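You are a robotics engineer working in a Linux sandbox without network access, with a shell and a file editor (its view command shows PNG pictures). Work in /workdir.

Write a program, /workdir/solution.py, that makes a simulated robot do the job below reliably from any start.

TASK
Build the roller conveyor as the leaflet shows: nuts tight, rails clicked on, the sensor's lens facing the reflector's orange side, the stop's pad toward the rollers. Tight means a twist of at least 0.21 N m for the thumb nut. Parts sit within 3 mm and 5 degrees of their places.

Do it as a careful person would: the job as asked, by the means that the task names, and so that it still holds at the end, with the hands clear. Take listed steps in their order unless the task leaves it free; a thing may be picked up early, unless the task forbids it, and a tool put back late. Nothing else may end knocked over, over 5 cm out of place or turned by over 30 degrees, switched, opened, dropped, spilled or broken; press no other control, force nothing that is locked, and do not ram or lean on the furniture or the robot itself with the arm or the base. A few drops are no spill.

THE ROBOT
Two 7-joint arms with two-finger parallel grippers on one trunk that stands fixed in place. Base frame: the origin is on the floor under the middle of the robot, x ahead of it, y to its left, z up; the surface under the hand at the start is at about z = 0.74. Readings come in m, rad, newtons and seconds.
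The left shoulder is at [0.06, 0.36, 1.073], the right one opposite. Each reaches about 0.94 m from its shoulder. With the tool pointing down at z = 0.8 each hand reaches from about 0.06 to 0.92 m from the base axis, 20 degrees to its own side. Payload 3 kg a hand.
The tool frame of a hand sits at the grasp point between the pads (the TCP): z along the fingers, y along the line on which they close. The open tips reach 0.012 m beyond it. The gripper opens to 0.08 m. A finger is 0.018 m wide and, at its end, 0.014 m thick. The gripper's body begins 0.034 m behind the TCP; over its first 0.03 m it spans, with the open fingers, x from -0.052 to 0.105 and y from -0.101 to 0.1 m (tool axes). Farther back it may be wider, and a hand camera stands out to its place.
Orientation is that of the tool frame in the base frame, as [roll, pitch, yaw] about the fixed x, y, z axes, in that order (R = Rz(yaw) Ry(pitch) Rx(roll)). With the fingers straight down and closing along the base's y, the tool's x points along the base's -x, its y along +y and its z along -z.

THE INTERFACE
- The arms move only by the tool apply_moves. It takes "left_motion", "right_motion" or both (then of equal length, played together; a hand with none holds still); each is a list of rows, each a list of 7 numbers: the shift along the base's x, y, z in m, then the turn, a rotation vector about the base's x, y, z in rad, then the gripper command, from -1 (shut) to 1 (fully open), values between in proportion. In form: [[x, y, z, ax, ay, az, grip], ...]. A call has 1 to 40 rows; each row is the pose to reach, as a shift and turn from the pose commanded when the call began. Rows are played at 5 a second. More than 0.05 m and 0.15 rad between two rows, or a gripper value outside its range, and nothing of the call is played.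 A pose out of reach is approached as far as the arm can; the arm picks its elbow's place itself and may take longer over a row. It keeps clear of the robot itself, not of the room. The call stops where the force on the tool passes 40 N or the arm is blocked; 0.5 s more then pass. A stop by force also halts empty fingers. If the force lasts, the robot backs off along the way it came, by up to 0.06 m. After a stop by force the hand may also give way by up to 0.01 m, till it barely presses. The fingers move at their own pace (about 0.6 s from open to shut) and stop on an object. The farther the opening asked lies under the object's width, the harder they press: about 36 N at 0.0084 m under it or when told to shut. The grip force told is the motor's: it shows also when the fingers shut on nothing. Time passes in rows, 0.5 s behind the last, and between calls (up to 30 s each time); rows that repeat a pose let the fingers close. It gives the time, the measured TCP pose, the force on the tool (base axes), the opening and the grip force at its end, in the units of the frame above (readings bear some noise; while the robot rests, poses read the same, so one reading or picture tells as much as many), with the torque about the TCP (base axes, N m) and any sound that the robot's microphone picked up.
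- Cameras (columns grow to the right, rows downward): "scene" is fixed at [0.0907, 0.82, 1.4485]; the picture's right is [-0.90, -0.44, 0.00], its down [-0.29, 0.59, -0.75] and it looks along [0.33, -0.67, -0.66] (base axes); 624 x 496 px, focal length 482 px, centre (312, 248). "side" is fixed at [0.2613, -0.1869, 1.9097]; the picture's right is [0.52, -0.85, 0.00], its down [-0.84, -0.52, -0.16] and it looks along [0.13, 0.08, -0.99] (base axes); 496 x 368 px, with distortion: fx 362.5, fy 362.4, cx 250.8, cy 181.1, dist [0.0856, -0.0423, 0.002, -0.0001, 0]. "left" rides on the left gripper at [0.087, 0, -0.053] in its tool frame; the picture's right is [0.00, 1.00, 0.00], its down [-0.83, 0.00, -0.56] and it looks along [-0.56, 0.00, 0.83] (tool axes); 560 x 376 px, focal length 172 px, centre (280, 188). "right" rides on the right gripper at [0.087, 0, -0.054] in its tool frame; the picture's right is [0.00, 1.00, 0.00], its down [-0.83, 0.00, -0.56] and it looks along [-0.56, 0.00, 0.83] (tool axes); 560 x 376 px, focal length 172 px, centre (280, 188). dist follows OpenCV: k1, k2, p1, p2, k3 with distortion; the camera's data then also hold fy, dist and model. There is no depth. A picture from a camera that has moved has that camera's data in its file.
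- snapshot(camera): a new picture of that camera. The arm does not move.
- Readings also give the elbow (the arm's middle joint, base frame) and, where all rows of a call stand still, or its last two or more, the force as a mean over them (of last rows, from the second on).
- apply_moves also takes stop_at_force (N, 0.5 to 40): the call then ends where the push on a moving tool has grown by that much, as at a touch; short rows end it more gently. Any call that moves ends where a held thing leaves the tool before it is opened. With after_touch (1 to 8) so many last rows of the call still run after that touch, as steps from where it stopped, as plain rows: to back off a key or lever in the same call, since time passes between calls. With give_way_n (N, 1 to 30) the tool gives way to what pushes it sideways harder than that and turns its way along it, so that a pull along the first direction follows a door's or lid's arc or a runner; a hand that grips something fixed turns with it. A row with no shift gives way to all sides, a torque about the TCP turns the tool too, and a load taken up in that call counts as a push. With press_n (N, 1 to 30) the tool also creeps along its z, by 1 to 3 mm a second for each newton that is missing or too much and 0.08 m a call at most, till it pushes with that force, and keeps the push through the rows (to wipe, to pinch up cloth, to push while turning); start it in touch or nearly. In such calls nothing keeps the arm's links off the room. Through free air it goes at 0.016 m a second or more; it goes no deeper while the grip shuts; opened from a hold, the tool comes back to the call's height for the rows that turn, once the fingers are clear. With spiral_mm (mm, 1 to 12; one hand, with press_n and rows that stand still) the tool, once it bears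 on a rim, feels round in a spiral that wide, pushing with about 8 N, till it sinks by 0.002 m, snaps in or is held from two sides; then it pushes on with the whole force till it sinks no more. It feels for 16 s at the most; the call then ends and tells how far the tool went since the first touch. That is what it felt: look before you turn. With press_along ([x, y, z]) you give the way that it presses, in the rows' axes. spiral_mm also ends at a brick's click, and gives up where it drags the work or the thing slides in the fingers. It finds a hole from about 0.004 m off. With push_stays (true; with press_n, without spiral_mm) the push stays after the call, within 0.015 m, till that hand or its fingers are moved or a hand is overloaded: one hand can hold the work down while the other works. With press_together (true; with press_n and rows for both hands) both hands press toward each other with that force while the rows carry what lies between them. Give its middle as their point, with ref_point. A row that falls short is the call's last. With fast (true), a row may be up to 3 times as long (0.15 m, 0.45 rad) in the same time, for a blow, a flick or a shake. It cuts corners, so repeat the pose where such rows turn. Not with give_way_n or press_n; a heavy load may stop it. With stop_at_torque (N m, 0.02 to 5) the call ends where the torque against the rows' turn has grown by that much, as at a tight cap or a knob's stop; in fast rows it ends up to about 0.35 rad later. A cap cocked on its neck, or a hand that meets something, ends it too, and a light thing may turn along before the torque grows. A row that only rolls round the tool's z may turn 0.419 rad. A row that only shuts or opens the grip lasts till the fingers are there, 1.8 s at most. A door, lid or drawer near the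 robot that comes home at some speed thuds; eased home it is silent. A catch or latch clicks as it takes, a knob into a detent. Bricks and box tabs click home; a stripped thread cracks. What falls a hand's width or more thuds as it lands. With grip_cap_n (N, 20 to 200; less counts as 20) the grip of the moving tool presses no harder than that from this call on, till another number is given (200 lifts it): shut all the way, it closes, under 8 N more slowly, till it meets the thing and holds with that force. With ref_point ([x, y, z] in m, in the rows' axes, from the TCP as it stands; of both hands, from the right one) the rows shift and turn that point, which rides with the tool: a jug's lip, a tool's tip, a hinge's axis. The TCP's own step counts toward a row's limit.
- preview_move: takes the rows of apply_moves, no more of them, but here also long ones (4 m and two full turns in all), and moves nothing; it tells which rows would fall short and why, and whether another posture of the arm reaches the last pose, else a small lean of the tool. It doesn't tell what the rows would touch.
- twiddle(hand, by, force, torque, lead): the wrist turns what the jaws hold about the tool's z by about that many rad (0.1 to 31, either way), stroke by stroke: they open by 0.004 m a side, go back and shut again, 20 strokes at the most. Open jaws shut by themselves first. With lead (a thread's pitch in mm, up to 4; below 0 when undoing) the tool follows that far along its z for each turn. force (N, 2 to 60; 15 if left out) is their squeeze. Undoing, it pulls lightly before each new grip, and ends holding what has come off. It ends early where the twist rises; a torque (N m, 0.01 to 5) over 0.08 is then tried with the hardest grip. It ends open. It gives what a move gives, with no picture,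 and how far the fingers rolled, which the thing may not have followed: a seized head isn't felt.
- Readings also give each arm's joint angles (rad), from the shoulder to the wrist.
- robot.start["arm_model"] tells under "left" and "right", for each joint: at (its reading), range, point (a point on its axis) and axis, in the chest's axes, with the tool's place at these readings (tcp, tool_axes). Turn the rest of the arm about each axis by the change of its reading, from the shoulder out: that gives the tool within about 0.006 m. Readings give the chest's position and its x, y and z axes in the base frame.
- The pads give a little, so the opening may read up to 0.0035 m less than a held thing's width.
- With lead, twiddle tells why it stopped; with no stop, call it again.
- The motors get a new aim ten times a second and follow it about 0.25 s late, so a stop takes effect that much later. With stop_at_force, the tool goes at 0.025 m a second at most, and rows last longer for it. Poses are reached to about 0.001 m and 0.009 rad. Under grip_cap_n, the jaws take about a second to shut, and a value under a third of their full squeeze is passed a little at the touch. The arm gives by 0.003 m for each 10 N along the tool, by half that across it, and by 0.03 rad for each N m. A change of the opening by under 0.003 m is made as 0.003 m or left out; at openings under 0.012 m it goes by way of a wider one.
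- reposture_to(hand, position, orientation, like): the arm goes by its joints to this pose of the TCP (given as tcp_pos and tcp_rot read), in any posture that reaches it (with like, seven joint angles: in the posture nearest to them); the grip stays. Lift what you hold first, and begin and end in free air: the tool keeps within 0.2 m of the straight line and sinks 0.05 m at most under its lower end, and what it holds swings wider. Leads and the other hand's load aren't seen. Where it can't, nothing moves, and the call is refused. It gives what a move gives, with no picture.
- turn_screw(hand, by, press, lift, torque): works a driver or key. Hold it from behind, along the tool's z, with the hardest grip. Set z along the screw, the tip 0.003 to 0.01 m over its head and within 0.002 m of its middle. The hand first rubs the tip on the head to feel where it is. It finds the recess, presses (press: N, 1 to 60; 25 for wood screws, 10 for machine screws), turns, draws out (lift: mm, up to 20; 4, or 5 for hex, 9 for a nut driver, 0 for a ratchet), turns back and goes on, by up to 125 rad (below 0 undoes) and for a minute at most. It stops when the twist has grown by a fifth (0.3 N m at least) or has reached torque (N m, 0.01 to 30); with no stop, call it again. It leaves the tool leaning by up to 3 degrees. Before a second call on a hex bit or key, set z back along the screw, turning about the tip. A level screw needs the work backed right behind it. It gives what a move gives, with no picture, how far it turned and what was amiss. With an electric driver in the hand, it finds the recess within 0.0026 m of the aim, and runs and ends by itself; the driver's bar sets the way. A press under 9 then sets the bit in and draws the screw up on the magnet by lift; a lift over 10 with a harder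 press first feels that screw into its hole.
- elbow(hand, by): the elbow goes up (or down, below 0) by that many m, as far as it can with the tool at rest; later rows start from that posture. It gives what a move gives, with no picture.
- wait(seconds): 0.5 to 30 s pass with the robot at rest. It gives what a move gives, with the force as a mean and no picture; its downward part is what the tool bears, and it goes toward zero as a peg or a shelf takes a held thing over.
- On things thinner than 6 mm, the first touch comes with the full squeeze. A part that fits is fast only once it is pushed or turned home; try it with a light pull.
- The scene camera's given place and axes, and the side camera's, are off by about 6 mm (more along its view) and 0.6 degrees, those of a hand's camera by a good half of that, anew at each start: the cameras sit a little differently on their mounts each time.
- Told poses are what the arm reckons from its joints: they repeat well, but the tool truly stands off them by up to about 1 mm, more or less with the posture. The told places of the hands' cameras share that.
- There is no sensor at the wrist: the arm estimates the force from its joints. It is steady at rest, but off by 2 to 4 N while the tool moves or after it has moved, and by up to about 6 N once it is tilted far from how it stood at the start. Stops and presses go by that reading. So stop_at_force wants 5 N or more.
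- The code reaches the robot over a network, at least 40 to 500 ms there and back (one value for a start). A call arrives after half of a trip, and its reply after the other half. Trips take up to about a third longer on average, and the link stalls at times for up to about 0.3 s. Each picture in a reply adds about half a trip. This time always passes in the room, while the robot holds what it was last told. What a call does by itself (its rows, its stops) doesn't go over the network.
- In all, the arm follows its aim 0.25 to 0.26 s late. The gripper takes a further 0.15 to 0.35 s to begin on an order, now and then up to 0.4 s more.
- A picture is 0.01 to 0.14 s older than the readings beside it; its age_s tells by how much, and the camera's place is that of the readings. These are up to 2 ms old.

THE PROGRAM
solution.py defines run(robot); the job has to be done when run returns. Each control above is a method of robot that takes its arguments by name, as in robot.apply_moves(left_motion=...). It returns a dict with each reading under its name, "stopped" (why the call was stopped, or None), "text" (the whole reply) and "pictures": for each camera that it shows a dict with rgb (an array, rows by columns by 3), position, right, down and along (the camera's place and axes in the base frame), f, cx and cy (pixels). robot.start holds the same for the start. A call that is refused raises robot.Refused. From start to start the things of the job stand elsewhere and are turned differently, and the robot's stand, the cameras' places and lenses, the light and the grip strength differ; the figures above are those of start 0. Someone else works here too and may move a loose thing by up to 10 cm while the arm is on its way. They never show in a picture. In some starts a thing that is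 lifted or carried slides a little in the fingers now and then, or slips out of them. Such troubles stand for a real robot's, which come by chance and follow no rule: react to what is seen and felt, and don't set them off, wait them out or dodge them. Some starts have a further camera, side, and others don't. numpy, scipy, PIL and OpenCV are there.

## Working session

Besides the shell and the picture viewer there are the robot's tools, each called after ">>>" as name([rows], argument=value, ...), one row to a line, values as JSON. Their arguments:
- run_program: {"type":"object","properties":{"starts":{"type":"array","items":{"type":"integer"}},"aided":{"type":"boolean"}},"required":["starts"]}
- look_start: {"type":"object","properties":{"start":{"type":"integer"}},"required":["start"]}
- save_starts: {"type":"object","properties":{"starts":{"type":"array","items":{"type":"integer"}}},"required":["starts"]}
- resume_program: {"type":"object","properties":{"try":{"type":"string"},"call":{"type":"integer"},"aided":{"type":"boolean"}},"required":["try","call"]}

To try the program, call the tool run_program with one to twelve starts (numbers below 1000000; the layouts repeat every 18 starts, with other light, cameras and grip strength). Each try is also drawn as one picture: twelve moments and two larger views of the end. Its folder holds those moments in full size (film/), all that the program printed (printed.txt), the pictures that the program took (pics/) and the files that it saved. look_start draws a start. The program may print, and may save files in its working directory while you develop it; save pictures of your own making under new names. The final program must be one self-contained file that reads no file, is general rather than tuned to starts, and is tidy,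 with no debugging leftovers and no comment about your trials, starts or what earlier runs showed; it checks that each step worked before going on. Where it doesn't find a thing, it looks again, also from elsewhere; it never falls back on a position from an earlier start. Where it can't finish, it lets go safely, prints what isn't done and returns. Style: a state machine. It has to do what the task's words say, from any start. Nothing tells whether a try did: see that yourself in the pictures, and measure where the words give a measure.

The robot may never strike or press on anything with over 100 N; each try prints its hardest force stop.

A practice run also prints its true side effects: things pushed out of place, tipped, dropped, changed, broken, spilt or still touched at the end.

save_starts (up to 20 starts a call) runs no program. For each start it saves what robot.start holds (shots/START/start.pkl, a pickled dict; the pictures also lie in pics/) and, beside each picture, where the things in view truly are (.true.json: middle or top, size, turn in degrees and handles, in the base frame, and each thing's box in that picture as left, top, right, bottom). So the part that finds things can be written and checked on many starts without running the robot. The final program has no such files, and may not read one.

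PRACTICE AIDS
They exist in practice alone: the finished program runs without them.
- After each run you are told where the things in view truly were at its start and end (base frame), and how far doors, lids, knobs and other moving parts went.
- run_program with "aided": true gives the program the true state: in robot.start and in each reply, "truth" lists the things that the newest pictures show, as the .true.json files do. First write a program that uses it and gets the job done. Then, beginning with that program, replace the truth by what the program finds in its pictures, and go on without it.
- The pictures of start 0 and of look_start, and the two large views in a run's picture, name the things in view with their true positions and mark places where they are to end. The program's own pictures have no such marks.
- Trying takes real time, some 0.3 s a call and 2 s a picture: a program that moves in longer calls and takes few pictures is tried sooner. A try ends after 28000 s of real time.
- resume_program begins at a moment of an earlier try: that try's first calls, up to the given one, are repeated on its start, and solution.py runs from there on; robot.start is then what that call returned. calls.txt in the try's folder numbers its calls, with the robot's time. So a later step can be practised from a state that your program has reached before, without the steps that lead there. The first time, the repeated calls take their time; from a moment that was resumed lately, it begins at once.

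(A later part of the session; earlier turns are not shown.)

>>> run_program(starts=[0])

```text
start 0: the program ran to its end; ended at 107 s after 84 calls; force stops 0; side effects: none; picture: runs/006_start0/film.png
truly, at the start (base frame, m): side frame middle [0.475, 0.225, 0.766], turned 175.0 degrees; side frame middle [0.413, 0.431, 0.766], turned 132.0 degrees; steel roller middle [0.428, -0.189, 0.763], turned -6.0 degrees; steel roller middle [0.425, -0.323, 0.756], turned -77.0 degrees; steel roller middle [0.463, -0.002, 0.763], turned 73.0 degrees; steel roller middle [0.375, -0.498, 0.75], turned -97.0 degrees; rubber roller middle [0.307, -0.215, 0.75], turned 100.0 degrees; steel roller middle [0.522, -0.117, 0.763], turned 32.0 degrees; rubber roller middle [0.555, -0.246, 0.75], turned 96.0 degrees; steel roller middle [0.773, -0.24, 0.75], turned -150.0 degrees; light sensor middle [0.311, -0.063, 0.763], turned -66.0 degrees; reflector middle [0.64, -0.185, 0.782], turned 151.0 degrees; end stop middle [0.335, 0.005, 0.775], turned -92.0 degrees; thumb nut middle [0.294, 0.114, 0.749], turned -12.0 degrees; guide rail middle [0.497, -0.399, 0.749], turned 3.0 degrees; thumb nut middle [0.312, 0.051, 0.749], turned -107.0 degrees
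truly, at the end (base frame, m): side frame middle [0.475, 0.225, 0.766], turned 175.0 degrees; side frame middle [0.413, 0.431, 0.766], turned 132.0 degrees; steel roller middle [0.428, -0.189, 0.763], turned -6.0 degrees; steel roller middle [0.425, -0.323, 0.756], turned -77.0 degrees; steel roller middle [0.463, -0.002, 0.763], turned 73.0 degrees; steel roller middle [0.375, -0.498, 0.75], turned -97.0 degrees; rubber roller middle [0.307, -0.215, 0.75], turned 100.0 degrees; steel roller middle [0.522, -0.117, 0.763], turned 32.0 degrees; rubber roller middle [0.555, -0.246, 0.75], turned 96.0 degrees; steel roller middle [0.773, -0.24, 0.75], turned -150.0 degrees; light sensor middle [0.311, -0.063, 0.763], turned -66.0 degrees; reflector middle [0.64, -0.185, 0.782], turned 151.0 degrees; end stop middle [0.335, 0.005, 0.775], turned -92.0 degrees; thumb nut middle [0.294, 0.114, 0.749], turned -12.0 degrees; guide rail middle [0.497, -0.399, 0.749], turned 3.0 degrees; thumb nut middle [0.312, 0.051, 0.749], turned -107.0 degrees
left [-0.225, -0.728, -0.216, 2.775, -0.162, 1.086, -0.316]
right [-0.368, -0.712, -0.08, 2.773, -0.056, 1.079, -0.401]
0 [ 0.3 -0.  -0.3  1.5  1.1  0.4] 0 [ 0.2  0.5 -0.3  1.5  1.1  0.4] 0 [0.5 0.5 1.  1.4 2.1 1.4] 0 [-0.3 -0.8  0.1 -6.4 -2.5  1.4] 
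1 [ 0.4 -0.1  0.  -3.  -4.5 -5.1] 1 [ 0.5 -0.1  0.  -3.  -4.5 -4.1] 1 [-0.4  0.3  0.2  1.3  7.1  4.9] 1 [-0.2  0.2  0.3  5.2 -0.3 -4.1] 
2 [ 0.   0.1  0.4  3.4  2.3 -3.3] 2 [ 0.1  0.4  0.3  1.7  3.2 -5.3] 2 [ 0.2  0.1  0.2 -6.1 -0.8  5.6] 2 [ 0.  -0.1  0.2  2.8 -3.3 -3.3] 
3 [-0.3  0.8  0.8 -3.6 -0.   1.9] 3 [-0.1  0.6  0.5 -3.6 -2.  -1.1] 3 [ 0.4 -0.4 -0.6  5.6  2.  -1.1] 3 [-0.   0.6  0.6 -3.6 -2.  -0.1] 
4 [ 0.3  0.4  0.2 -6.   0.1 -0.3] 4 [ 0.2  0.3  0.2 -6.1 -0.9  1.7] 4 [0.2 0.2 0.2 2.4 3.3 1.7] 4 [-0.1  0.2  0.   5.  -0.1 -3.3] 
5 [-0.3  0.9  0.4  2.5  0.5 -2.7] 5 [-0.   0.9  0.3  0.7  1.4 -2.7] 5 [-0.5 -0.4  0.3  2.5  0.5 -2.7] 5 [ 0.5  0.1 -0.7 -7.  -2.6  6.3]
```

>>> run_program(starts=[1,2,3,4,5,6,7,8,9])

```text
start 1: the program ran to its end; ended at 78 s after 54 calls; force stops 0; side effects: none; picture: runs/007_start1/film.png
truly, at the start (base frame, m): side frame middle [0.64, 0.246, 0.766], turned -172.0 degrees; side frame middle [0.608, 0.379, 0.766], turned 4.0 degrees; steel roller middle [0.394, -0.309, 0.756], turned -63.0 degrees; steel roller middle [0.534, 0.007, 0.763], turned -17.0 degrees; steel roller middle [0.594, -0.547, 0.75], turned -162.0 degrees; steel roller middle [0.629, -0.041, 0.763], turned 121.0 degrees; rubber roller middle [0.542, -0.156, 0.763], turned 25.0 degrees; steel roller middle [0.77, -0.049, 0.75], turned -1.0 degrees; rubber roller middle [0.655, -0.179, 0.763], turned -150.0 degrees; steel roller middle [0.458, -0.19, 0.75], turned -25.0 degrees; light sensor middle [0.467, -0.1, 0.782], turned -135.0 degrees; reflector middle [0.723, -0.179, 0.782], turned -3.0 degrees; end stop middle [0.524, -0.32, 0.781], turned 161.0 degrees; thumb nut middle [0.406, 0.05, 0.749], turned -82.0 degrees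; guide rail middle [0.656, -0.41, 0.749], turned -8.0 degrees; thumb nut middle [0.44, 0.149, 0.749], turned -97.0 degrees
truly, at the end (base frame, m): side frame middle [0.64, 0.246, 0.766], turned -172.0 degrees; side frame middle [0.608, 0.379, 0.766], turned 4.0 degrees; steel roller middle [0.394, -0.309, 0.756], turned -63.0 degrees; steel roller middle [0.534, 0.007, 0.763], turned -17.0 degrees; steel roller middle [0.594, -0.547, 0.75], turned -162.0 degrees; steel roller middle [0.629, -0.041, 0.763], turned 121.0 degrees; rubber roller middle [0.542, -0.156, 0.763], turned 25.0 degrees; steel roller middle [0.77, -0.049, 0.75], turned -1.0 degrees; rubber roller middle [0.655, -0.179, 0.763], turned -150.0 degrees; steel roller middle [0.458, -0.19, 0.75], turned -25.0 degrees; light sensor middle [0.467, -0.1, 0.782], turned -135.0 degrees; reflector middle [0.723, -0.179, 0.782], turned -3.0 degrees; end stop middle [0.524, -0.32, 0.781], turned 161.0 degrees; thumb nut middle [0.406, 0.05, 0.749], turned -82.0 degrees; guide rail middle [0.656, -0.41, 0.749], turned -8.0 degrees; thumb nut middle [0.44, 0.149, 0.749], turned -97.0 degrees
left [-0.276, -0.714, -0.166, 2.77, -0.122, 1.086, -0.347]
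right [-0.251, -0.726, -0.194, 2.775, -0.14, 1.086, -0.337]

start 2: the program ran to its end; ended at 78 s after 54 calls; force stops 0; side effects: none; picture: runs/007_start2/film.png
truly, at the start (base frame, m): side frame middle [0.588, 0.278, 0.766], turned 172.0 degrees; side frame middle [0.582, 0.418, 0.766], turned -17.0 degrees; steel roller middle [0.452, -0.263, 0.756], turned 60.0 degrees; steel roller middle [0.412, 0.068, 0.75], turned 91.0 degrees; steel roller middle [0.619, -0.496, 0.75], turned -171.0 degrees; steel roller middle [0.54, -0.065, 0.763], turned -169.0 degrees; rubber roller middle [0.507, -0.163, 0.763], turned -106.0 degrees; steel roller middle [0.793, -0.249, 0.75], turned 36.0 degrees; rubber roller middle [0.778, -0.153, 0.75], turned -32.0 degrees; steel roller middle [0.633, 0.043, 0.763], turned -148.0 degrees; light sensor middle [0.427, -0.088, 0.788], turned 140.0 degrees; reflector middle [0.371, -0.098, 0.782], turned 100.0 degrees; end stop middle [0.377, -0.172, 0.775], turned 134.0 degrees; thumb nut middle [0.37, 0.295, 0.749], turned -32.0 degrees; guide rail middle [0.569, -0.371, 0.749], turned 0.0 degrees; thumb nut middle [0.424, 0.094, 0.749], turned 49.0 degrees
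truly, at the end (base frame, m): side frame middle [0.588, 0.278, 0.766], turned 172.0 degrees; side frame middle [0.582, 0.418, 0.766], turned -17.0 degrees; steel roller middle [0.452, -0.263, 0.756], turned 60.0 degrees; steel roller middle [0.412, 0.068, 0.75], turned 91.0 degrees; steel roller middle [0.619, -0.496, 0.75], turned -171.0 degrees; steel roller middle [0.54, -0.065, 0.763], turned -169.0 degrees; rubber roller middle [0.507, -0.163, 0.763], turned -106.0 degrees; steel roller middle [0.793, -0.249, 0.75], turned 36.0 degrees; rubber roller middle [0.778, -0.153, 0.75], turned -32.0 degrees; steel roller middle [0.633, 0.043, 0.763], turned -148.0 degrees; light sensor middle [0.427, -0.088, 0.788], turned 140.0 degrees; reflector middle [0.371, -0.098, 0.782], turned 100.0 degrees; end stop middle [0.377, -0.172, 0.775], turned 134.0 degrees; thumb nut middle [0.37, 0.295, 0.749], turned -32.0 degrees; guide rail middle [0.569, -0.371, 0.749], turned 0.0 degrees; thumb nut middle [0.424, 0.094, 0.749], turned 49.0 degrees
left [-0.312, -0.714, -0.131, 2.773, -0.096, 1.082, -0.37]
right [-0.271, -0.721, -0.175, 2.775, -0.126, 1.082, -0.344]

start 3: the program ran to its end; ended at 83 s after 54 calls; force stops 0; side effects: none; picture: runs/007_start3/film.png
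truly, at the start (base frame, m): side frame middle [0.702, 0.332, 0.766], turned -176.0 degrees; side frame middle [0.702, 0.483, 0.766], turned -154.0 degrees; steel roller middle [0.563, -0.122, 0.758], turned 92.0 degrees; steel roller middle [0.746, 0.026, 0.763], turned -149.0 degrees; steel roller middle [0.675, -0.218, 0.756], turned 133.0 degrees; steel roller middle [0.493, -0.343, 0.75], turned -172.0 degrees; rubber roller middle [0.622, -0.072, 0.763], turned -6.0 degrees; steel roller middle [0.73, 0.115, 0.763], turned 92.0 degrees; rubber roller middle [0.528, -0.464, 0.75], turned -164.0 degrees; steel roller middle [0.858, -0.088, 0.752], turned -110.0 degrees; light sensor middle [0.493, 0.124, 0.782], turned 109.0 degrees; reflector middle [0.48, 0.001, 0.782], turned -71.0 degrees; end stop middle [0.566, 0.224, 0.775], turned 38.0 degrees; thumb nut middle [0.554, 0.126, 0.749], turned -179.0 degrees; guide rail middle [0.66, -0.315, 0.749], turned 0.0 degrees; thumb nut middle [0.492, 0.178, 0.749], turned 30.0 degrees
truly, at the end (base frame, m): side frame middle [0.702, 0.332, 0.766], turned -176.0 degrees; side frame middle [0.702, 0.483, 0.766], turned -154.0 degrees; steel roller middle [0.563, -0.122, 0.758], turned 92.0 degrees; steel roller middle [0.746, 0.026, 0.763], turned -149.0 degrees; steel roller middle [0.675, -0.218, 0.756], turned 133.0 degrees; steel roller middle [0.493, -0.343, 0.75], turned -172.0 degrees; rubber roller middle [0.622, -0.072, 0.763], turned -6.0 degrees; steel roller middle [0.73, 0.115, 0.763], turned 92.0 degrees; rubber roller middle [0.528, -0.464, 0.75], turned -164.0 degrees; steel roller middle [0.858, -0.088, 0.752], turned -110.0 degrees; light sensor middle [0.493, 0.124, 0.782], turned 109.0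 degrees; reflector middle [0.48, 0.001, 0.782], turned -71.0 degrees; end stop middle [0.566, 0.224, 0.775], turned 38.0 degrees; thumb nut middle [0.554, 0.126, 0.749], turned -179.0 degrees; guide rail middle [0.66, -0.315, 0.749], turned 0.0 degrees; thumb nut middle [0.492, 0.178, 0.749], turned 30.0 degrees
left [-0.311, -0.714, -0.131, 2.772, -0.096, 1.08, -0.361]
right [-0.22, -0.82, -0.389, 2.772, -0.286, 1.141, -0.379]

start 4: the program ran to its end; ended at 81 s after 54 calls; force stops 0; side effects: none; picture: runs/007_start4/film.png
truly, at the start (base frame, m): side frame middle [0.61, 0.243, 0.766], turned -180.0 degrees; side frame middle [0.627, 0.371, 0.766], turned 161.0 degrees; steel roller middle [0.425, -0.196, 0.75], turned -179.0 degrees; steel roller middle [0.719, -0.19, 0.763], turned -115.0 degrees; steel roller middle [0.666, -0.071, 0.763], turned -175.0 degrees; steel roller middle [0.566, -0.441, 0.75], turned -90.0 degrees; rubber roller middle [0.51, -0.318, 0.76], turned 0.0 degrees; steel roller middle [0.698, -0.487, 0.75], turned -85.0 degrees; rubber roller middle [0.669, 0.054, 0.763], turned 113.0 degrees; steel roller middle [0.748, -0.093, 0.763], turned 52.0 degrees; light sensor middle [0.689, 0.181, 0.782], turned 171.0 degrees; reflector middle [0.527, 0.15, 0.782], turned -81.0 degrees; end stop middle [0.487, -0.13, 0.781], turned -117.0 degrees; thumb nut middle [0.512, 0.086, 0.749], turned 109.0 degrees; guide rail middle [0.604, -0.423, 0.749], turned -1.0 degrees; thumb nut middle [0.504, -0.232, 0.749], turned 164.0 degrees
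truly, at the end (base frame, m): side frame middle [0.61, 0.243, 0.766], turned -180.0 degrees; side frame middle [0.627, 0.371, 0.766], turned 161.0 degrees; steel roller middle [0.425, -0.196, 0.75], turned -179.0 degrees; steel roller middle [0.719, -0.19, 0.763], turned -115.0 degrees; steel roller middle [0.666, -0.071, 0.763], turned -175.0 degrees; steel roller middle [0.566, -0.441, 0.75], turned -90.0 degrees; rubber roller middle [0.51, -0.318, 0.76], turned 0.0 degrees; steel roller middle [0.698, -0.487, 0.75], turned -85.0 degrees; rubber roller middle [0.669, 0.054, 0.763], turned 113.0 degrees; steel roller middle [0.748, -0.093, 0.763], turned 52.0 degrees; light sensor middle [0.689, 0.181, 0.782], turned 171.0 degrees; reflector middle [0.527, 0.15, 0.782], turned -81.0 degrees; end stop middle [0.487, -0.13, 0.781], turned -117.0 degrees; thumb nut middle [0.512, 0.086, 0.749], turned 109.0 degrees; guide rail middle [0.604, -0.423, 0.749], turned -1.0 degrees; thumb nut middle [0.504, -0.232, 0.749], turned 164.0 degrees
left [-0.147, -0.744, -0.295, 2.775, -0.22, 1.094, -0.264]
right [-0.262, -0.719, -0.183, 2.772, -0.131, 1.089, -0.342]

start 5: the program ran to its end; ended at 88 s after 54 calls; force stops 0; side effects: none; picture: runs/007_start5/film.png
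truly, at the start (base frame, m): side frame middle [0.645, 0.342, 0.766], turned 179.0 degrees; side frame middle [0.628, 0.453, 0.766], turned 172.0 degrees; steel roller middle [0.47, -0.218, 0.76], turned 0.0 degrees; steel roller middle [0.55, -0.218, 0.76], turned 0.0 degrees; steel roller middle [0.684, -0.504, 0.75], turned 98.0 degrees; steel roller middle [0.605, 0.122, 0.763], turned -142.0 degrees; rubber roller middle [0.688, 0.053, 0.763], turned 163.0 degrees; steel roller middle [0.651, -0.239, 0.756], turned 108.0 degrees; rubber roller middle [0.436, -0.36, 0.75], turned 4.0 degrees; steel roller middle [0.819, -0.161, 0.75], turned 24.0 degrees; light sensor middle [0.524, 0.215, 0.782], turned -44.0 degrees; reflector middle [0.518, 0.12, 0.782], turned -128.0 degrees; end stop middle [0.458, -0.023, 0.781], turned -5.0 degrees; thumb nut middle [0.511, -0.081, 0.749], turned 101.0 degrees; guide rail middle [0.665, -0.338, 0.749], turned 14.0 degrees; thumb nut middle [0.434, 0.234, 0.749], turned -98.0 degrees
truly, at the end (base frame, m): side frame middle [0.645, 0.342, 0.766], turned 179.0 degrees; side frame middle [0.628, 0.453, 0.766], turned 172.0 degrees; steel roller middle [0.47, -0.218, 0.76], turned 0.0 degrees; steel roller middle [0.55, -0.218, 0.76], turned 0.0 degrees; steel roller middle [0.684, -0.504, 0.75], turned 98.0 degrees; steel roller middle [0.605, 0.122, 0.763], turned -142.0 degrees; rubber roller middle [0.688, 0.053, 0.763], turned 163.0 degrees; steel roller middle [0.651, -0.239, 0.756], turned 108.0 degrees; rubber roller middle [0.436, -0.36, 0.75], turned 4.0 degrees; steel roller middle [0.819, -0.161, 0.75], turned 24.0 degrees; light sensor middle [0.524, 0.215, 0.782], turned -44.0 degrees; reflector middle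 [0.518, 0.12, 0.782], turned -128.0 degrees; end stop middle [0.458, -0.023, 0.781], turned -5.0 degrees; thumb nut middle [0.511, -0.081, 0.749], turned 101.0 degrees; guide rail middle [0.665, -0.338, 0.749], turned 14.0 degrees; thumb nut middle [0.434, 0.234, 0.749], turned -98.0 degrees
left [-0.25, -0.721, -0.194, 2.772, -0.141, 1.087, -0.33]
right [-0.237, -0.738, -0.227, 2.775, -0.164, 1.091, -0.333]

start 6: the program ran to its end; ended at 82 s after 54 calls; force stops 0; side effects: none; picture: runs/007_start6/film.png
truly, at the start (base frame, m): side frame middle [0.48, 0.401, 0.766], turned 180.0 degrees; side frame middle [0.479, 0.528, 0.766], turned 13.0 degrees; steel roller middle [0.359, 0.212, 0.75], turned 0.0 degrees; steel roller middle [0.409, -0.071, 0.75], turned -130.0 degrees; steel roller middle [0.565, 0.206, 0.763], turned 169.0 degrees; steel roller middle [0.724, -0.047, 0.75], turned 44.0 degrees; rubber roller middle [0.485, -0.043, 0.763], turned 3.0 degrees; steel roller middle [0.536, 0.089, 0.763], turned 62.0 degrees; rubber roller middle [0.541, -0.187, 0.756], turned -66.0 degrees; steel roller middle [0.65, -0.168, 0.76], turned 0.0 degrees; light sensor middle [0.336, -0.228, 0.782], turned 160.0 degrees; reflector middle [0.605, -0.088, 0.782], turned 149.0 degrees; end stop middle [0.402, -0.17, 0.781], turned 27.0 degrees; thumb nut middle [0.317, 0.029, 0.749], turned -3.0 degrees; guide rail middle [0.476, -0.283, 0.749], turned 0.0 degrees; thumb nut middle [0.419, 0.017, 0.749], turned 24.0 degrees
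truly, at the end (base frame, m): side frame middle [0.48, 0.401, 0.766], turned 180.0 degrees; side frame middle [0.479, 0.528, 0.766], turned 13.0 degrees; steel roller middle [0.359, 0.212, 0.75], turned 0.0 degrees; steel roller middle [0.409, -0.071, 0.75], turned -130.0 degrees; steel roller middle [0.565, 0.206, 0.763], turned 169.0 degrees; steel roller middle [0.724, -0.047, 0.75], turned 44.0 degrees; rubber roller middle [0.485, -0.043, 0.763], turned 3.0 degrees; steel roller middle [0.536, 0.089, 0.763], turned 62.0 degrees; rubber roller middle [0.541, -0.187, 0.756], turned -66.0 degrees; steel roller middle [0.65, -0.168, 0.76], turned 0.0 degrees; light sensor middle [0.336, -0.228, 0.782], turned 160.0 degrees; reflector middle [0.605, -0.088, 0.782], turned 149.0 degrees; end stop middle [0.402, -0.17, 0.781], turned 27.0 degrees; thumb nut middle [0.317, 0.029, 0.749], turned -3.0 degrees; guide rail middle [0.476, -0.283, 0.749], turned 0.0 degrees; thumb nut middle [0.419, 0.017, 0.749], turned 24.0 degrees
left [-0.311, -0.721, -0.134, 2.777, -0.099, 1.082, -0.363]
right [-0.274, -0.716, -0.175, 2.768, -0.119, 1.087, -0.351]

start 7: the program ran to its end; ended at 83 s after 54 calls; force stops 0; side effects: none; picture: runs/007_start7/film.png
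truly, at the start (base frame, m): side frame middle [0.495, 0.381, 0.766], turned -171.0 degrees; side frame middle [0.538, 0.579, 0.766], turned -168.0 degrees; steel roller middle [0.516, 0.035, 0.763], turned 92.0 degrees; steel roller middle [0.475, -0.094, 0.75], turned -87.0 degrees; steel roller middle [0.28, -0.255, 0.75], turned 169.0 degrees; steel roller middle [0.664, -0.196, 0.75], turned -1.0 degrees; rubber roller middle [0.505, -0.009, 0.763], turned -85.0 degrees; steel roller middle [0.482, -0.396, 0.75], turned 36.0 degrees; rubber roller middle [0.52, -0.168, 0.76], turned 0.0 degrees; steel roller middle [0.6, 0.171, 0.763], turned -116.0 degrees; light sensor middle [0.314, 0.197, 0.782], turned 41.0 degrees; reflector middle [0.372, -0.071, 0.782], turned -94.0 degrees; end stop middle [0.319, 0.018, 0.781], turned -27.0 degrees; thumb nut middle [0.28, -0.083, 0.749], turned -78.0 degrees; guide rail middle [0.469, -0.273, 0.749], turned 179.0 degrees; thumb nut middle [0.302, 0.305, 0.749], turned -55.0 degrees
truly, at the end (base frame, m): side frame middle [0.495, 0.381, 0.766], turned -171.0 degrees; side frame middle [0.538, 0.579, 0.766], turned -168.0 degrees; steel roller middle [0.516, 0.035, 0.763], turned 92.0 degrees; steel roller middle [0.475, -0.094, 0.75], turned -87.0 degrees; steel roller middle [0.28, -0.255, 0.75], turned 169.0 degrees; steel roller middle [0.664, -0.196, 0.75], turned -1.0 degrees; rubber roller middle [0.505, -0.009, 0.763], turned -85.0 degrees; steel roller middle [0.482, -0.396, 0.75], turned 36.0 degrees; rubber roller middle [0.52, -0.168, 0.76], turned 0.0 degrees; steel roller middle [0.6, 0.171, 0.763], turned -116.0 degrees; light sensor middle [0.314, 0.197, 0.782], turned 41.0 degrees; reflector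 middle [0.372, -0.071, 0.782], turned -94.0 degrees; end stop middle [0.319, 0.018, 0.781], turned -27.0 degrees; thumb nut middle [0.28, -0.083, 0.749], turned -78.0 degrees; guide rail middle [0.469, -0.273, 0.749], turned 179.0 degrees; thumb nut middle [0.302, 0.305, 0.749], turned -55.0 degrees
left [-0.435, -0.705, -0.016, 2.77, -0.01, 1.08, -0.442]
right [-0.129, -0.744, -0.309, 2.772, -0.23, 1.098, -0.253]

start 8: the program ran to its end; ended at 101 s after 54 calls; force stops 0; side effects: none; picture: runs/007_start8/film.png
truly, at the start (base frame, m): side frame middle [0.649, 0.44, 0.766], turned -174.0 degrees; side frame middle [0.591, 0.576, 0.766], turned 174.0 degrees; steel roller middle [0.471, -0.216, 0.75], turned 89.0 degrees; steel roller middle [0.545, -0.04, 0.75], turned 89.0 degrees; steel roller middle [0.605, 0.078, 0.763], turned 121.0 degrees; steel roller middle [0.759, 0.167, 0.75], turned -162.0 degrees; rubber roller middle [0.46, -0.118, 0.76], turned 0.0 degrees; steel roller middle [0.772, 0.009, 0.75], turned -158.0 degrees; rubber roller middle [0.696, -0.142, 0.756], turned -112.0 degrees; steel roller middle [0.604, -0.365, 0.75], turned 126.0 degrees; light sensor middle [0.385, 0.422, 0.782], turned 97.0 degrees; reflector middle [0.452, -0.027, 0.782], turned -115.0 degrees; end stop middle [0.425, 0.038, 0.781], turned -90.0 degrees; thumb nut middle [0.413, 0.33, 0.749], turned -31.0 degrees; guide rail middle [0.368, -0.171, 0.749], turned 94.0 degrees; thumb nut middle [0.392, 0.214, 0.749], turned 138.0 degrees
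truly, at the end (base frame, m): side frame middle [0.649, 0.44, 0.766], turned -174.0 degrees; side frame middle [0.591, 0.576, 0.766], turned 174.0 degrees; steel roller middle [0.471, -0.216, 0.75], turned 89.0 degrees; steel roller middle [0.545, -0.04, 0.75], turned 89.0 degrees; steel roller middle [0.605, 0.078, 0.763], turned 121.0 degrees; steel roller middle [0.759, 0.167, 0.75], turned -162.0 degrees; rubber roller middle [0.46, -0.118, 0.76], turned 0.0 degrees; steel roller middle [0.772, 0.009, 0.75], turned -158.0 degrees; rubber roller middle [0.696, -0.142, 0.756], turned -112.0 degrees; steel roller middle [0.604, -0.365, 0.75], turned 126.0 degrees; light sensor middle [0.385, 0.422, 0.782], turned 97.0 degrees; reflector middle [0.452, -0.027, 0.782], turned -115.0 degrees; end stop middle [0.425, 0.038, 0.781], turned -90.0 degrees; thumb nut middle [0.413, 0.33, 0.749], turned -31.0 degrees; guide rail middle [0.368, -0.171, 0.749], turned 94.0 degrees; thumb nut middle [0.392, 0.214, 0.749], turned 138.0 degrees
left [-0.246, -0.724, -0.201, 2.773, -0.143, 1.086, -0.333]
right [-0.255, -0.749, -0.278, 2.768, -0.195, 1.098, -0.368]

start 9: the program ran to its end; ended at 81 s after 54 calls; force stops 0; side effects: none; picture: runs/007_start9/film.png
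truly, at the start (base frame, m): side frame middle [0.571, 0.392, 0.766], turned -180.0 degrees; side frame middle [0.624, 0.498, 0.766], turned -172.0 degrees; steel roller middle [0.42, -0.168, 0.76], turned 0.0 degrees; steel roller middle [0.57, 0.113, 0.763], turned -91.0 degrees; steel roller middle [0.778, 0.105, 0.75], turned 178.0 degrees; steel roller middle [0.551, -0.148, 0.756], turned -96.0 degrees; rubber roller middle [0.474, -0.046, 0.75], turned 2.0 degrees; steel roller middle [0.618, -0.421, 0.75], turned -174.0 degrees; rubber roller middle [0.772, -0.233, 0.75], turned -28.0 degrees; steel roller middle [0.767, -0.065, 0.75], turned -173.0 degrees; light sensor middle [0.471, 0.048, 0.782], turned -159.0 degrees; reflector middle [0.542, -0.088, 0.782], turned -38.0 degrees; end stop middle [0.399, 0.245, 0.775], turned 113.0 degrees; thumb nut middle [0.467, 0.204, 0.749], turned 96.0 degrees; guide rail middle [0.55, -0.27, 0.749], turned 5.0 degrees; thumb nut middle [0.386, -0.013, 0.749], turned 119.0 degrees
truly, at the end (base frame, m): side frame middle [0.571, 0.392, 0.766], turned -180.0 degrees; side frame middle [0.624, 0.498, 0.766], turned -172.0 degrees; steel roller middle [0.42, -0.168, 0.76], turned 0.0 degrees; steel roller middle [0.57, 0.113, 0.763], turned -91.0 degrees; steel roller middle [0.778, 0.105, 0.75], turned 178.0 degrees; steel roller middle [0.551, -0.148, 0.756], turned -96.0 degrees; rubber roller middle [0.474, -0.046, 0.75], turned 2.0 degrees; steel roller middle [0.618, -0.421, 0.75], turned -174.0 degrees; rubber roller middle [0.772, -0.233, 0.75], turned -28.0 degrees; steel roller middle [0.767, -0.065, 0.75], turned -173.0 degrees; light sensor middle [0.471, 0.048, 0.782], turned -159.0 degrees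; reflector middle [0.542, -0.088, 0.782], turned -38.0 degrees; end stop middle [0.399, 0.245, 0.775], turned 113.0 degrees; thumb nut middle [0.467, 0.204, 0.749], turned 96.0 degrees; guide rail middle [0.55, -0.27, 0.749], turned 5.0 degrees; thumb nut middle [0.386, -0.013, 0.749], turned 119.0 degrees
left [-0.304, -0.716, -0.143, 2.773, -0.101, 1.08, -0.365]
right [-0.162, -0.737, -0.278, 2.773, -0.208, 1.093, -0.276]
```

>>> run_program(starts=[10,11,12,13,14,15,16,17])

```text
start 10: the program ran to its end; ended at 88 s after 54 calls; force stops 0; side effects: none; picture: runs/008_start10/film.png
truly, at the start (base frame, m): side frame middle [0.495, 0.446, 0.766], turned 4.0 degrees; side frame middle [0.51, 0.533, 0.766], turned -180.0 degrees; steel roller middle [0.309, 0.168, 0.75], turned -17.0 degrees; steel roller middle [0.447, -0.101, 0.756], turned -115.0 degrees; steel roller middle [0.456, -0.248, 0.75], turned -87.0 degrees; steel roller middle [0.522, 0.059, 0.763], turned 169.0 degrees; rubber roller middle [0.638, -0.001, 0.763], turned -99.0 degrees; steel roller middle [0.61, -0.118, 0.76], turned 0.0 degrees; rubber roller middle [0.584, -0.279, 0.75], turned -100.0 degrees; steel roller middle [0.648, 0.09, 0.763], turned 48.0 degrees; light sensor middle [0.455, -0.036, 0.782], turned -105.0 degrees; reflector middle [0.421, 0.34, 0.782], turned 107.0 degrees; end stop middle [0.416, 0.125, 0.775], turned -26.0 degrees; thumb nut middle [0.531, 0.651, 0.749], turned -83.0 degrees; guide rail middle [0.57, -0.21, 0.749], turned 4.0 degrees; thumb nut middle [0.36, 0.254, 0.749], turned 13.0 degrees
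truly, at the end (base frame, m): side frame middle [0.495, 0.446, 0.766], turned 4.0 degrees; side frame middle [0.51, 0.533, 0.766], turned -180.0 degrees; steel roller middle [0.309, 0.168, 0.75], turned -17.0 degrees; steel roller middle [0.447, -0.101, 0.756], turned -115.0 degrees; steel roller middle [0.456, -0.248, 0.75], turned -87.0 degrees; steel roller middle [0.522, 0.059, 0.763], turned 169.0 degrees; rubber roller middle [0.638, -0.001, 0.763], turned -99.0 degrees; steel roller middle [0.61, -0.118, 0.76], turned 0.0 degrees; rubber roller middle [0.584, -0.279, 0.75], turned -100.0 degrees; steel roller middle [0.648, 0.09, 0.763], turned 48.0 degrees; light sensor middle [0.455, -0.036, 0.782], turned -105.0 degrees; reflector middle [0.421, 0.34, 0.782], turned 107.0 degrees; end stop middle [0.416, 0.125, 0.775], turned -26.0 degrees; thumb nut middle [0.531, 0.651, 0.749], turned -83.0 degrees; guide rail middle [0.57, -0.21, 0.749], turned 4.0 degrees; thumb nut middle [0.36, 0.254, 0.749], turned 13.0 degrees
left [-0.326, -0.712, -0.12, 2.772, -0.087, 1.084, -0.38]
right [-0.14, -0.737, -0.3, 2.766, -0.22, 1.103, -0.264]

start 11: the program ran to its end; ended at 80 s after 54 calls; force stops 0; side effects: none; picture: runs/008_start11/film.png
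truly, at the start (base frame, m): side frame middle [0.674, 0.234, 0.766], turned -178.0 degrees; side frame middle [0.649, 0.381, 0.766], turned -174.0 degrees; steel roller middle [0.501, -0.328, 0.756], turned 65.0 degrees; steel roller middle [0.6, -0.318, 0.76], turned 0.0 degrees; steel roller middle [0.634, -0.253, 0.75], turned 90.0 degrees; steel roller middle [0.726, -0.057, 0.763], turned 80.0 degrees; rubber roller middle [0.618, -0.163, 0.763], turned 125.0 degrees; steel roller middle [0.878, -0.217, 0.75], turned -154.0 degrees; rubber roller middle [0.733, -0.12, 0.763], turned 95.0 degrees; steel roller middle [0.807, -0.332, 0.756], turned 65.0 degrees; light sensor middle [0.546, 0.118, 0.782], turned -125.0 degrees; reflector middle [0.468, -0.13, 0.782], turned -172.0 degrees; end stop middle [0.522, -0.201, 0.775], turned 22.0 degrees; thumb nut middle [0.487, 0.113, 0.749], turned -132.0 degrees; guide rail middle [0.74, -0.413, 0.749], turned 177.0 degrees; thumb nut middle [0.489, 0.032, 0.749], turned -141.0 degrees
truly, at the end (base frame, m): side frame middle [0.674, 0.234, 0.766], turned -178.0 degrees; side frame middle [0.649, 0.381, 0.766], turned -174.0 degrees; steel roller middle [0.501, -0.328, 0.756], turned 65.0 degrees; steel roller middle [0.6, -0.318, 0.76], turned 0.0 degrees; steel roller middle [0.634, -0.253, 0.75], turned 90.0 degrees; steel roller middle [0.726, -0.057, 0.763], turned 80.0 degrees; rubber roller middle [0.618, -0.163, 0.763], turned 125.0 degrees; steel roller middle [0.878, -0.217, 0.75], turned -154.0 degrees; rubber roller middle [0.733, -0.12, 0.763], turned 95.0 degrees; steel roller middle [0.807, -0.332, 0.756], turned 65.0 degrees; light sensor middle [0.546, 0.118, 0.782], turned -125.0 degrees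; reflector middle [0.468, -0.13, 0.782], turned -172.0 degrees; end stop middle [0.522, -0.201, 0.775], turned 22.0 degrees; thumb nut middle [0.487, 0.113, 0.749], turned -132.0 degrees; guide rail middle [0.74, -0.413, 0.749], turned 177.0 degrees; thumb nut middle [0.489, 0.032, 0.749], turned -141.0 degrees
left [-0.206, -0.843, -0.311, 2.726, -0.216, 1.171, -0.344]
right [-0.291, -0.763, -0.213, 2.786, -0.154, 1.098, -0.375]

start 12: the program ran to its end; ended at 81 s after 54 calls; force stops 0; side effects: none; picture: runs/008_start12/film.png
truly, at the start (base frame, m): side frame middle [0.569, 0.327, 0.766], turned 2.0 degrees; side frame middle [0.6, 0.418, 0.766], turned -178.0 degrees; steel roller middle [0.38, 0.004, 0.75], turned -172.0 degrees; steel roller middle [0.54, -0.017, 0.763], turned 167.0 degrees; steel roller middle [0.571, -0.405, 0.75], turned 121.0 degrees; steel roller middle [0.635, 0.013, 0.763], turned 113.0 degrees; rubber roller middle [0.412, -0.222, 0.758], turned -9.0 degrees; steel roller middle [0.519, -0.138, 0.75], turned 90.0 degrees; rubber roller middle [0.428, -0.407, 0.75], turned 4.0 degrees; steel roller middle [0.634, -0.081, 0.763], turned -103.0 degrees; light sensor middle [0.425, -0.083, 0.788], turned 28.0 degrees; reflector middle [0.473, 0.167, 0.782], turned -157.0 degrees; end stop middle [0.565, -0.231, 0.781], turned 139.0 degrees; thumb nut middle [0.551, 0.527, 0.749], turned -146.0 degrees; guide rail middle [0.538, -0.303, 0.749], turned -178.0 degrees; thumb nut middle [0.414, 0.188, 0.749], turned -140.0 degrees
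truly, at the end (base frame, m): side frame middle [0.569, 0.327, 0.766], turned 2.0 degrees; side frame middle [0.6, 0.418, 0.766], turned -178.0 degrees; steel roller middle [0.38, 0.004, 0.75], turned -172.0 degrees; steel roller middle [0.54, -0.017, 0.763], turned 167.0 degrees; steel roller middle [0.571, -0.405, 0.75], turned 121.0 degrees; steel roller middle [0.635, 0.013, 0.763], turned 113.0 degrees; rubber roller middle [0.412, -0.222, 0.758], turned -9.0 degrees; steel roller middle [0.519, -0.138, 0.75], turned 90.0 degrees; rubber roller middle [0.428, -0.407, 0.75], turned 4.0 degrees; steel roller middle [0.634, -0.081, 0.763], turned -103.0 degrees; light sensor middle [0.425, -0.083, 0.788], turned 28.0 degrees; reflector middle [0.473, 0.167, 0.782], turned -157.0 degrees; end stop middle [0.565, -0.231, 0.781], turned 139.0 degrees; thumb nut middle [0.551, 0.527, 0.749], turned -146.0 degrees; guide rail middle [0.538, -0.303, 0.749], turned -178.0 degrees; thumb nut middle [0.414, 0.188, 0.749], turned -140.0 degrees
left [-0.274, -0.719, -0.175, 2.773, -0.12, 1.087, -0.354]
right [-0.283, -0.719, -0.162, 2.775, -0.119, 1.08, -0.351]

start 13: the program ran to its end; ended at 81 s after 54 calls; force stops 0; side effects: none; picture: runs/008_start13/film.png
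truly, at the start (base frame, m): side frame middle [0.555, 0.276, 0.766], turned -175.0 degrees; side frame middle [0.445, 0.476, 0.766], turned -166.0 degrees; steel roller middle [0.508, -0.279, 0.756], turned -122.0 degrees; steel roller middle [0.4, -0.268, 0.76], turned 0.0 degrees; steel roller middle [0.505, 0.002, 0.763], turned -175.0 degrees; steel roller middle [0.652, -0.024, 0.75], turned 42.0 degrees; rubber roller middle [0.309, -0.174, 0.75], turned 67.0 degrees; steel roller middle [0.478, -0.138, 0.763], turned 162.0 degrees; rubber roller middle [0.668, -0.128, 0.75], turned 142.0 degrees; steel roller middle [0.682, -0.322, 0.75], turned 159.0 degrees; light sensor middle [0.284, 0.331, 0.782], turned -149.0 degrees; reflector middle [0.271, -0.268, 0.782], turned -29.0 degrees; end stop middle [0.326, -0.029, 0.781], turned 91.0 degrees; thumb nut middle [0.327, 0.09, 0.749], turned -176.0 degrees; guide rail middle [0.534, -0.5, 0.749], turned -177.0 degrees; thumb nut middle [0.308, 0.146, 0.749], turned 22.0 degrees
truly, at the end (base frame, m): side frame middle [0.555, 0.276, 0.766], turned -175.0 degrees; side frame middle [0.445, 0.476, 0.766], turned -166.0 degrees; steel roller middle [0.508, -0.279, 0.756], turned -122.0 degrees; steel roller middle [0.4, -0.268, 0.76], turned 0.0 degrees; steel roller middle [0.505, 0.002, 0.763], turned -175.0 degrees; steel roller middle [0.652, -0.024, 0.75], turned 42.0 degrees; rubber roller middle [0.309, -0.174, 0.75], turned 67.0 degrees; steel roller middle [0.478, -0.138, 0.763], turned 162.0 degrees; rubber roller middle [0.668, -0.128, 0.75], turned 142.0 degrees; steel roller middle [0.682, -0.322, 0.75], turned 159.0 degrees; light sensor middle [0.284, 0.331, 0.782], turned -149.0 degrees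; reflector middle [0.271, -0.268, 0.782], turned -29.0 degrees; end stop middle [0.326, -0.029, 0.781], turned 91.0 degrees; thumb nut middle [0.327, 0.09, 0.749], turned -176.0 degrees; guide rail middle [0.534, -0.5, 0.749], turned -177.0 degrees; thumb nut middle [0.308, 0.146, 0.749], turned 22.0 degrees
left [-0.278, -0.721, -0.169, 2.773, -0.12, 1.087, -0.351]
right [-0.326, -0.716, -0.12, 2.773, -0.086, 1.08, -0.379]

start 14: the program ran to its end; ended at 78 s after 54 calls; force stops 0; side effects: none; picture: runs/008_start14/film.png
truly, at the start (base frame, m): side frame middle [0.73, 0.251, 0.766], turned -167.0 degrees; side frame middle [0.647, 0.406, 0.766], turned -7.0 degrees; steel roller middle [0.621, -0.134, 0.763], turned -109.0 degrees; steel roller middle [0.568, -0.24, 0.75], turned 91.0 degrees; steel roller middle [0.838, -0.082, 0.75], turned 170.0 degrees; steel roller middle [0.724, -0.193, 0.763], turned 87.0 degrees; rubber roller middle [0.517, -0.443, 0.75], turned 91.0 degrees; steel roller middle [0.646, -0.011, 0.763], turned 44.0 degrees; rubber roller middle [0.735, -0.593, 0.75], turned -126.0 degrees; steel roller middle [0.789, -0.388, 0.75], turned -20.0 degrees; light sensor middle [0.417, -0.32, 0.782], turned -105.0 degrees; reflector middle [0.438, -0.229, 0.782], turned -137.0 degrees; end stop middle [0.519, -0.13, 0.775], turned 58.0 degrees; thumb nut middle [0.459, 0.155, 0.749], turned 158.0 degrees; guide rail middle [0.829, -0.385, 0.749], turned -92.0 degrees; thumb nut middle [0.521, 0.112, 0.749], turned 36.0 degrees
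truly, at the end (base frame, m): side frame middle [0.73, 0.251, 0.766], turned -167.0 degrees; side frame middle [0.647, 0.406, 0.766], turned -7.0 degrees; steel roller middle [0.621, -0.134, 0.763], turned -109.0 degrees; steel roller middle [0.568, -0.24, 0.75], turned 91.0 degrees; steel roller middle [0.838, -0.082, 0.75], turned 170.0 degrees; steel roller middle [0.724, -0.193, 0.763], turned 87.0 degrees; rubber roller middle [0.517, -0.443, 0.75], turned 91.0 degrees; steel roller middle [0.646, -0.011, 0.763], turned 44.0 degrees; rubber roller middle [0.735, -0.593, 0.75], turned -126.0 degrees; steel roller middle [0.789, -0.388, 0.75], turned -20.0 degrees; light sensor middle [0.417, -0.32, 0.782], turned -105.0 degrees; reflector middle [0.438, -0.229, 0.782], turned -137.0 degrees; end stop middle [0.519, -0.13, 0.775], turned 58.0 degrees; thumb nut middle [0.459, 0.155, 0.749], turned 158.0 degrees; guide rail middle [0.829, -0.385, 0.749], turned -92.0 degrees; thumb nut middle [0.521, 0.112, 0.749], turned 36.0 degrees
left [-0.182, -0.731, -0.26, 2.77, -0.192, 1.094, -0.293]
right [-0.312, -0.714, -0.131, 2.772, -0.098, 1.084, -0.368]

start 15: the program ran to its end; ended at 87 s after 54 calls; force stops 0; side effects: none; picture: runs/008_start15/film.png
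truly, at the start (base frame, m): side frame middle [0.673, 0.36, 0.766], turned 4.0 degrees; side frame middle [0.558, 0.502, 0.766], turned 157.0 degrees; steel roller middle [0.461, -0.083, 0.75], turned 85.0 degrees; steel roller middle [0.55, -0.168, 0.76], turned 0.0 degrees; steel roller middle [0.855, -0.193, 0.75], turned 179.0 degrees; steel roller middle [0.688, 0.075, 0.763], turned -115.0 degrees; rubber roller middle [0.763, -0.056, 0.763], turned 85.0 degrees; steel roller middle [0.59, -0.008, 0.763], turned -69.0 degrees; rubber roller middle [0.67, -0.168, 0.76], turned 0.0 degrees; steel roller middle [0.584, -0.406, 0.75], turned 112.0 degrees; light sensor middle [0.429, 0.358, 0.782], turned 147.0 degrees; reflector middle [0.782, 0.056, 0.782], turned 122.0 degrees; end stop middle [0.474, 0.016, 0.781], turned 132.0 degrees; thumb nut middle [0.52, 0.164, 0.749], turned 114.0 degrees; guide rail middle [0.579, -0.278, 0.749], turned 1.0 degrees; thumb nut middle [0.45, 0.184, 0.749], turned -146.0 degrees
truly, at the end (base frame, m): side frame middle [0.673, 0.36, 0.766], turned 4.0 degrees; side frame middle [0.558, 0.502, 0.766], turned 157.0 degrees; steel roller middle [0.461, -0.083, 0.75], turned 85.0 degrees; steel roller middle [0.55, -0.168, 0.76], turned 0.0 degrees; steel roller middle [0.855, -0.193, 0.75], turned 179.0 degrees; steel roller middle [0.688, 0.075, 0.763], turned -115.0 degrees; rubber roller middle [0.763, -0.056, 0.763], turned 85.0 degrees; steel roller middle [0.59, -0.008, 0.763], turned -69.0 degrees; rubber roller middle [0.67, -0.168, 0.76], turned 0.0 degrees; steel roller middle [0.584, -0.406, 0.75], turned 112.0 degrees; light sensor middle [0.429, 0.358, 0.782], turned 147.0 degrees; reflector middle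 [0.782, 0.056, 0.782], turned 122.0 degrees; end stop middle [0.474, 0.016, 0.781], turned 132.0 degrees; thumb nut middle [0.52, 0.164, 0.749], turned 114.0 degrees; guide rail middle [0.579, -0.278, 0.749], turned 1.0 degrees; thumb nut middle [0.45, 0.184, 0.749], turned -146.0 degrees
left [-0.318, -0.717, -0.131, 2.777, -0.094, 1.077, -0.374]
right [-0.248, -0.77, -0.323, 2.763, -0.232, 1.115, -0.382]

start 16: the program ran to its end; ended at 79 s after 54 calls; force stops 0; side effects: none; picture: runs/008_start16/film.png
truly, at the start (base frame, m): side frame middle [0.51, 0.393, 0.766], turned -180.0 degrees; side frame middle [0.483, 0.535, 0.766], turned -4.0 degrees; steel roller middle [0.576, 0.024, 0.763], turned 109.0 degrees; steel roller middle [0.803, -0.133, 0.75], turned -13.0 degrees; steel roller middle [0.406, -0.151, 0.756], turned -66.0 degrees; steel roller middle [0.561, 0.167, 0.763], turned -90.0 degrees; rubber roller middle [0.433, 0.052, 0.762], turned 104.0 degrees; steel roller middle [0.577, -0.096, 0.75], turned -77.0 degrees; rubber roller middle [0.716, -0.045, 0.75], turned -175.0 degrees; steel roller middle [0.67, 0.109, 0.761], turned 94.0 degrees; light sensor middle [0.421, -0.042, 0.782], turned -145.0 degrees; reflector middle [0.547, 0.329, 0.782], turned -22.0 degrees; end stop middle [0.518, -0.171, 0.781], turned 24.0 degrees; thumb nut middle [0.421, 0.315, 0.749], turned -136.0 degrees; guide rail middle [0.474, -0.39, 0.749], turned 177.0 degrees; thumb nut middle [0.421, 0.219, 0.749], turned -160.0 degrees
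truly, at the end (base frame, m): side frame middle [0.51, 0.393, 0.766], turned -180.0 degrees; side frame middle [0.483, 0.535, 0.766], turned -4.0 degrees; steel roller middle [0.576, 0.024, 0.763], turned 109.0 degrees; steel roller middle [0.803, -0.133, 0.75], turned -13.0 degrees; steel roller middle [0.406, -0.151, 0.756], turned -66.0 degrees; steel roller middle [0.561, 0.167, 0.763], turned -90.0 degrees; rubber roller middle [0.433, 0.052, 0.762], turned 104.0 degrees; steel roller middle [0.577, -0.096, 0.75], turned -77.0 degrees; rubber roller middle [0.716, -0.045, 0.75], turned -175.0 degrees; steel roller middle [0.67, 0.109, 0.761], turned 94.0 degrees; light sensor middle [0.421, -0.042, 0.782], turned -145.0 degrees; reflector middle [0.547, 0.329, 0.782], turned -22.0 degrees; end stop middle [0.518, -0.171, 0.781], turned 24.0 degrees; thumb nut middle [0.421, 0.315, 0.749], turned -136.0 degrees; guide rail middle [0.474, -0.39, 0.749], turned 177.0 degrees; thumb nut middle [0.421, 0.219, 0.749], turned -160.0 degrees
left [-0.33, -0.712, -0.115, 2.773, -0.082, 1.079, -0.374]
right [-0.068, -0.752, -0.363, 2.765, -0.276, 1.112, -0.22]

start 17: the program ran to its end; ended at 77 s after 54 calls; force stops 0; side effects: none; picture: runs/008_start17/film.png
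truly, at the start (base frame, m): side frame middle [0.493, 0.317, 0.766], turned 6.0 degrees; side frame middle [0.488, 0.449, 0.766], turned -175.0 degrees; steel roller middle [0.266, -0.316, 0.75], turned 6.0 degrees; steel roller middle [0.4, -0.218, 0.76], turned 0.0 degrees; steel roller middle [0.693, -0.057, 0.75], turned -43.0 degrees; steel roller middle [0.537, -0.091, 0.763], turned 57.0 degrees; rubber roller middle [0.36, -0.218, 0.76], turned 0.0 degrees; steel roller middle [0.402, 0.002, 0.763], turned 164.0 degrees; rubber roller middle [0.523, -0.21, 0.756], turned -123.0 degrees; steel roller middle [0.494, 0.11, 0.763], turned 19.0 degrees; light sensor middle [0.299, 0.324, 0.782], turned 55.0 degrees; reflector middle [0.342, -0.103, 0.782], turned 42.0 degrees; end stop middle [0.265, -0.09, 0.775], turned -176.0 degrees; thumb nut middle [0.267, 0.036, 0.749], turned 137.0 degrees; guide rail middle [0.462, -0.325, 0.749], turned 1.0 degrees; thumb nut middle [0.371, 0.174, 0.749], turned -2.0 degrees
truly, at the end (base frame, m): side frame middle [0.493, 0.317, 0.766], turned 6.0 degrees; side frame middle [0.488, 0.449, 0.766], turned -175.0 degrees; steel roller middle [0.266, -0.316, 0.75], turned 6.0 degrees; steel roller middle [0.4, -0.218, 0.76], turned 0.0 degrees; steel roller middle [0.693, -0.057, 0.75], turned -43.0 degrees; steel roller middle [0.537, -0.091, 0.763], turned 57.0 degrees; rubber roller middle [0.36, -0.218, 0.76], turned 0.0 degrees; steel roller middle [0.402, 0.002, 0.763], turned 164.0 degrees; rubber roller middle [0.523, -0.21, 0.756], turned -123.0 degrees; steel roller middle [0.494, 0.11, 0.763], turned 19.0 degrees; light sensor middle [0.299, 0.324, 0.782], turned 55.0 degrees; reflector middle [0.342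, -0.103, 0.782], turned 42.0 degrees; end stop middle [0.265, -0.09, 0.775], turned -176.0 degrees; thumb nut middle [0.267, 0.036, 0.749], turned 137.0 degrees; guide rail middle [0.462, -0.325, 0.749], turned 1.0 degrees; thumb nut middle [0.371, 0.174, 0.749], turned -2.0 degrees
left [-0.309, -0.714, -0.136, 2.772, -0.096, 1.084, -0.37]
right [-0.209, -0.728, -0.23, 2.772, -0.173, 1.093, -0.305]
```

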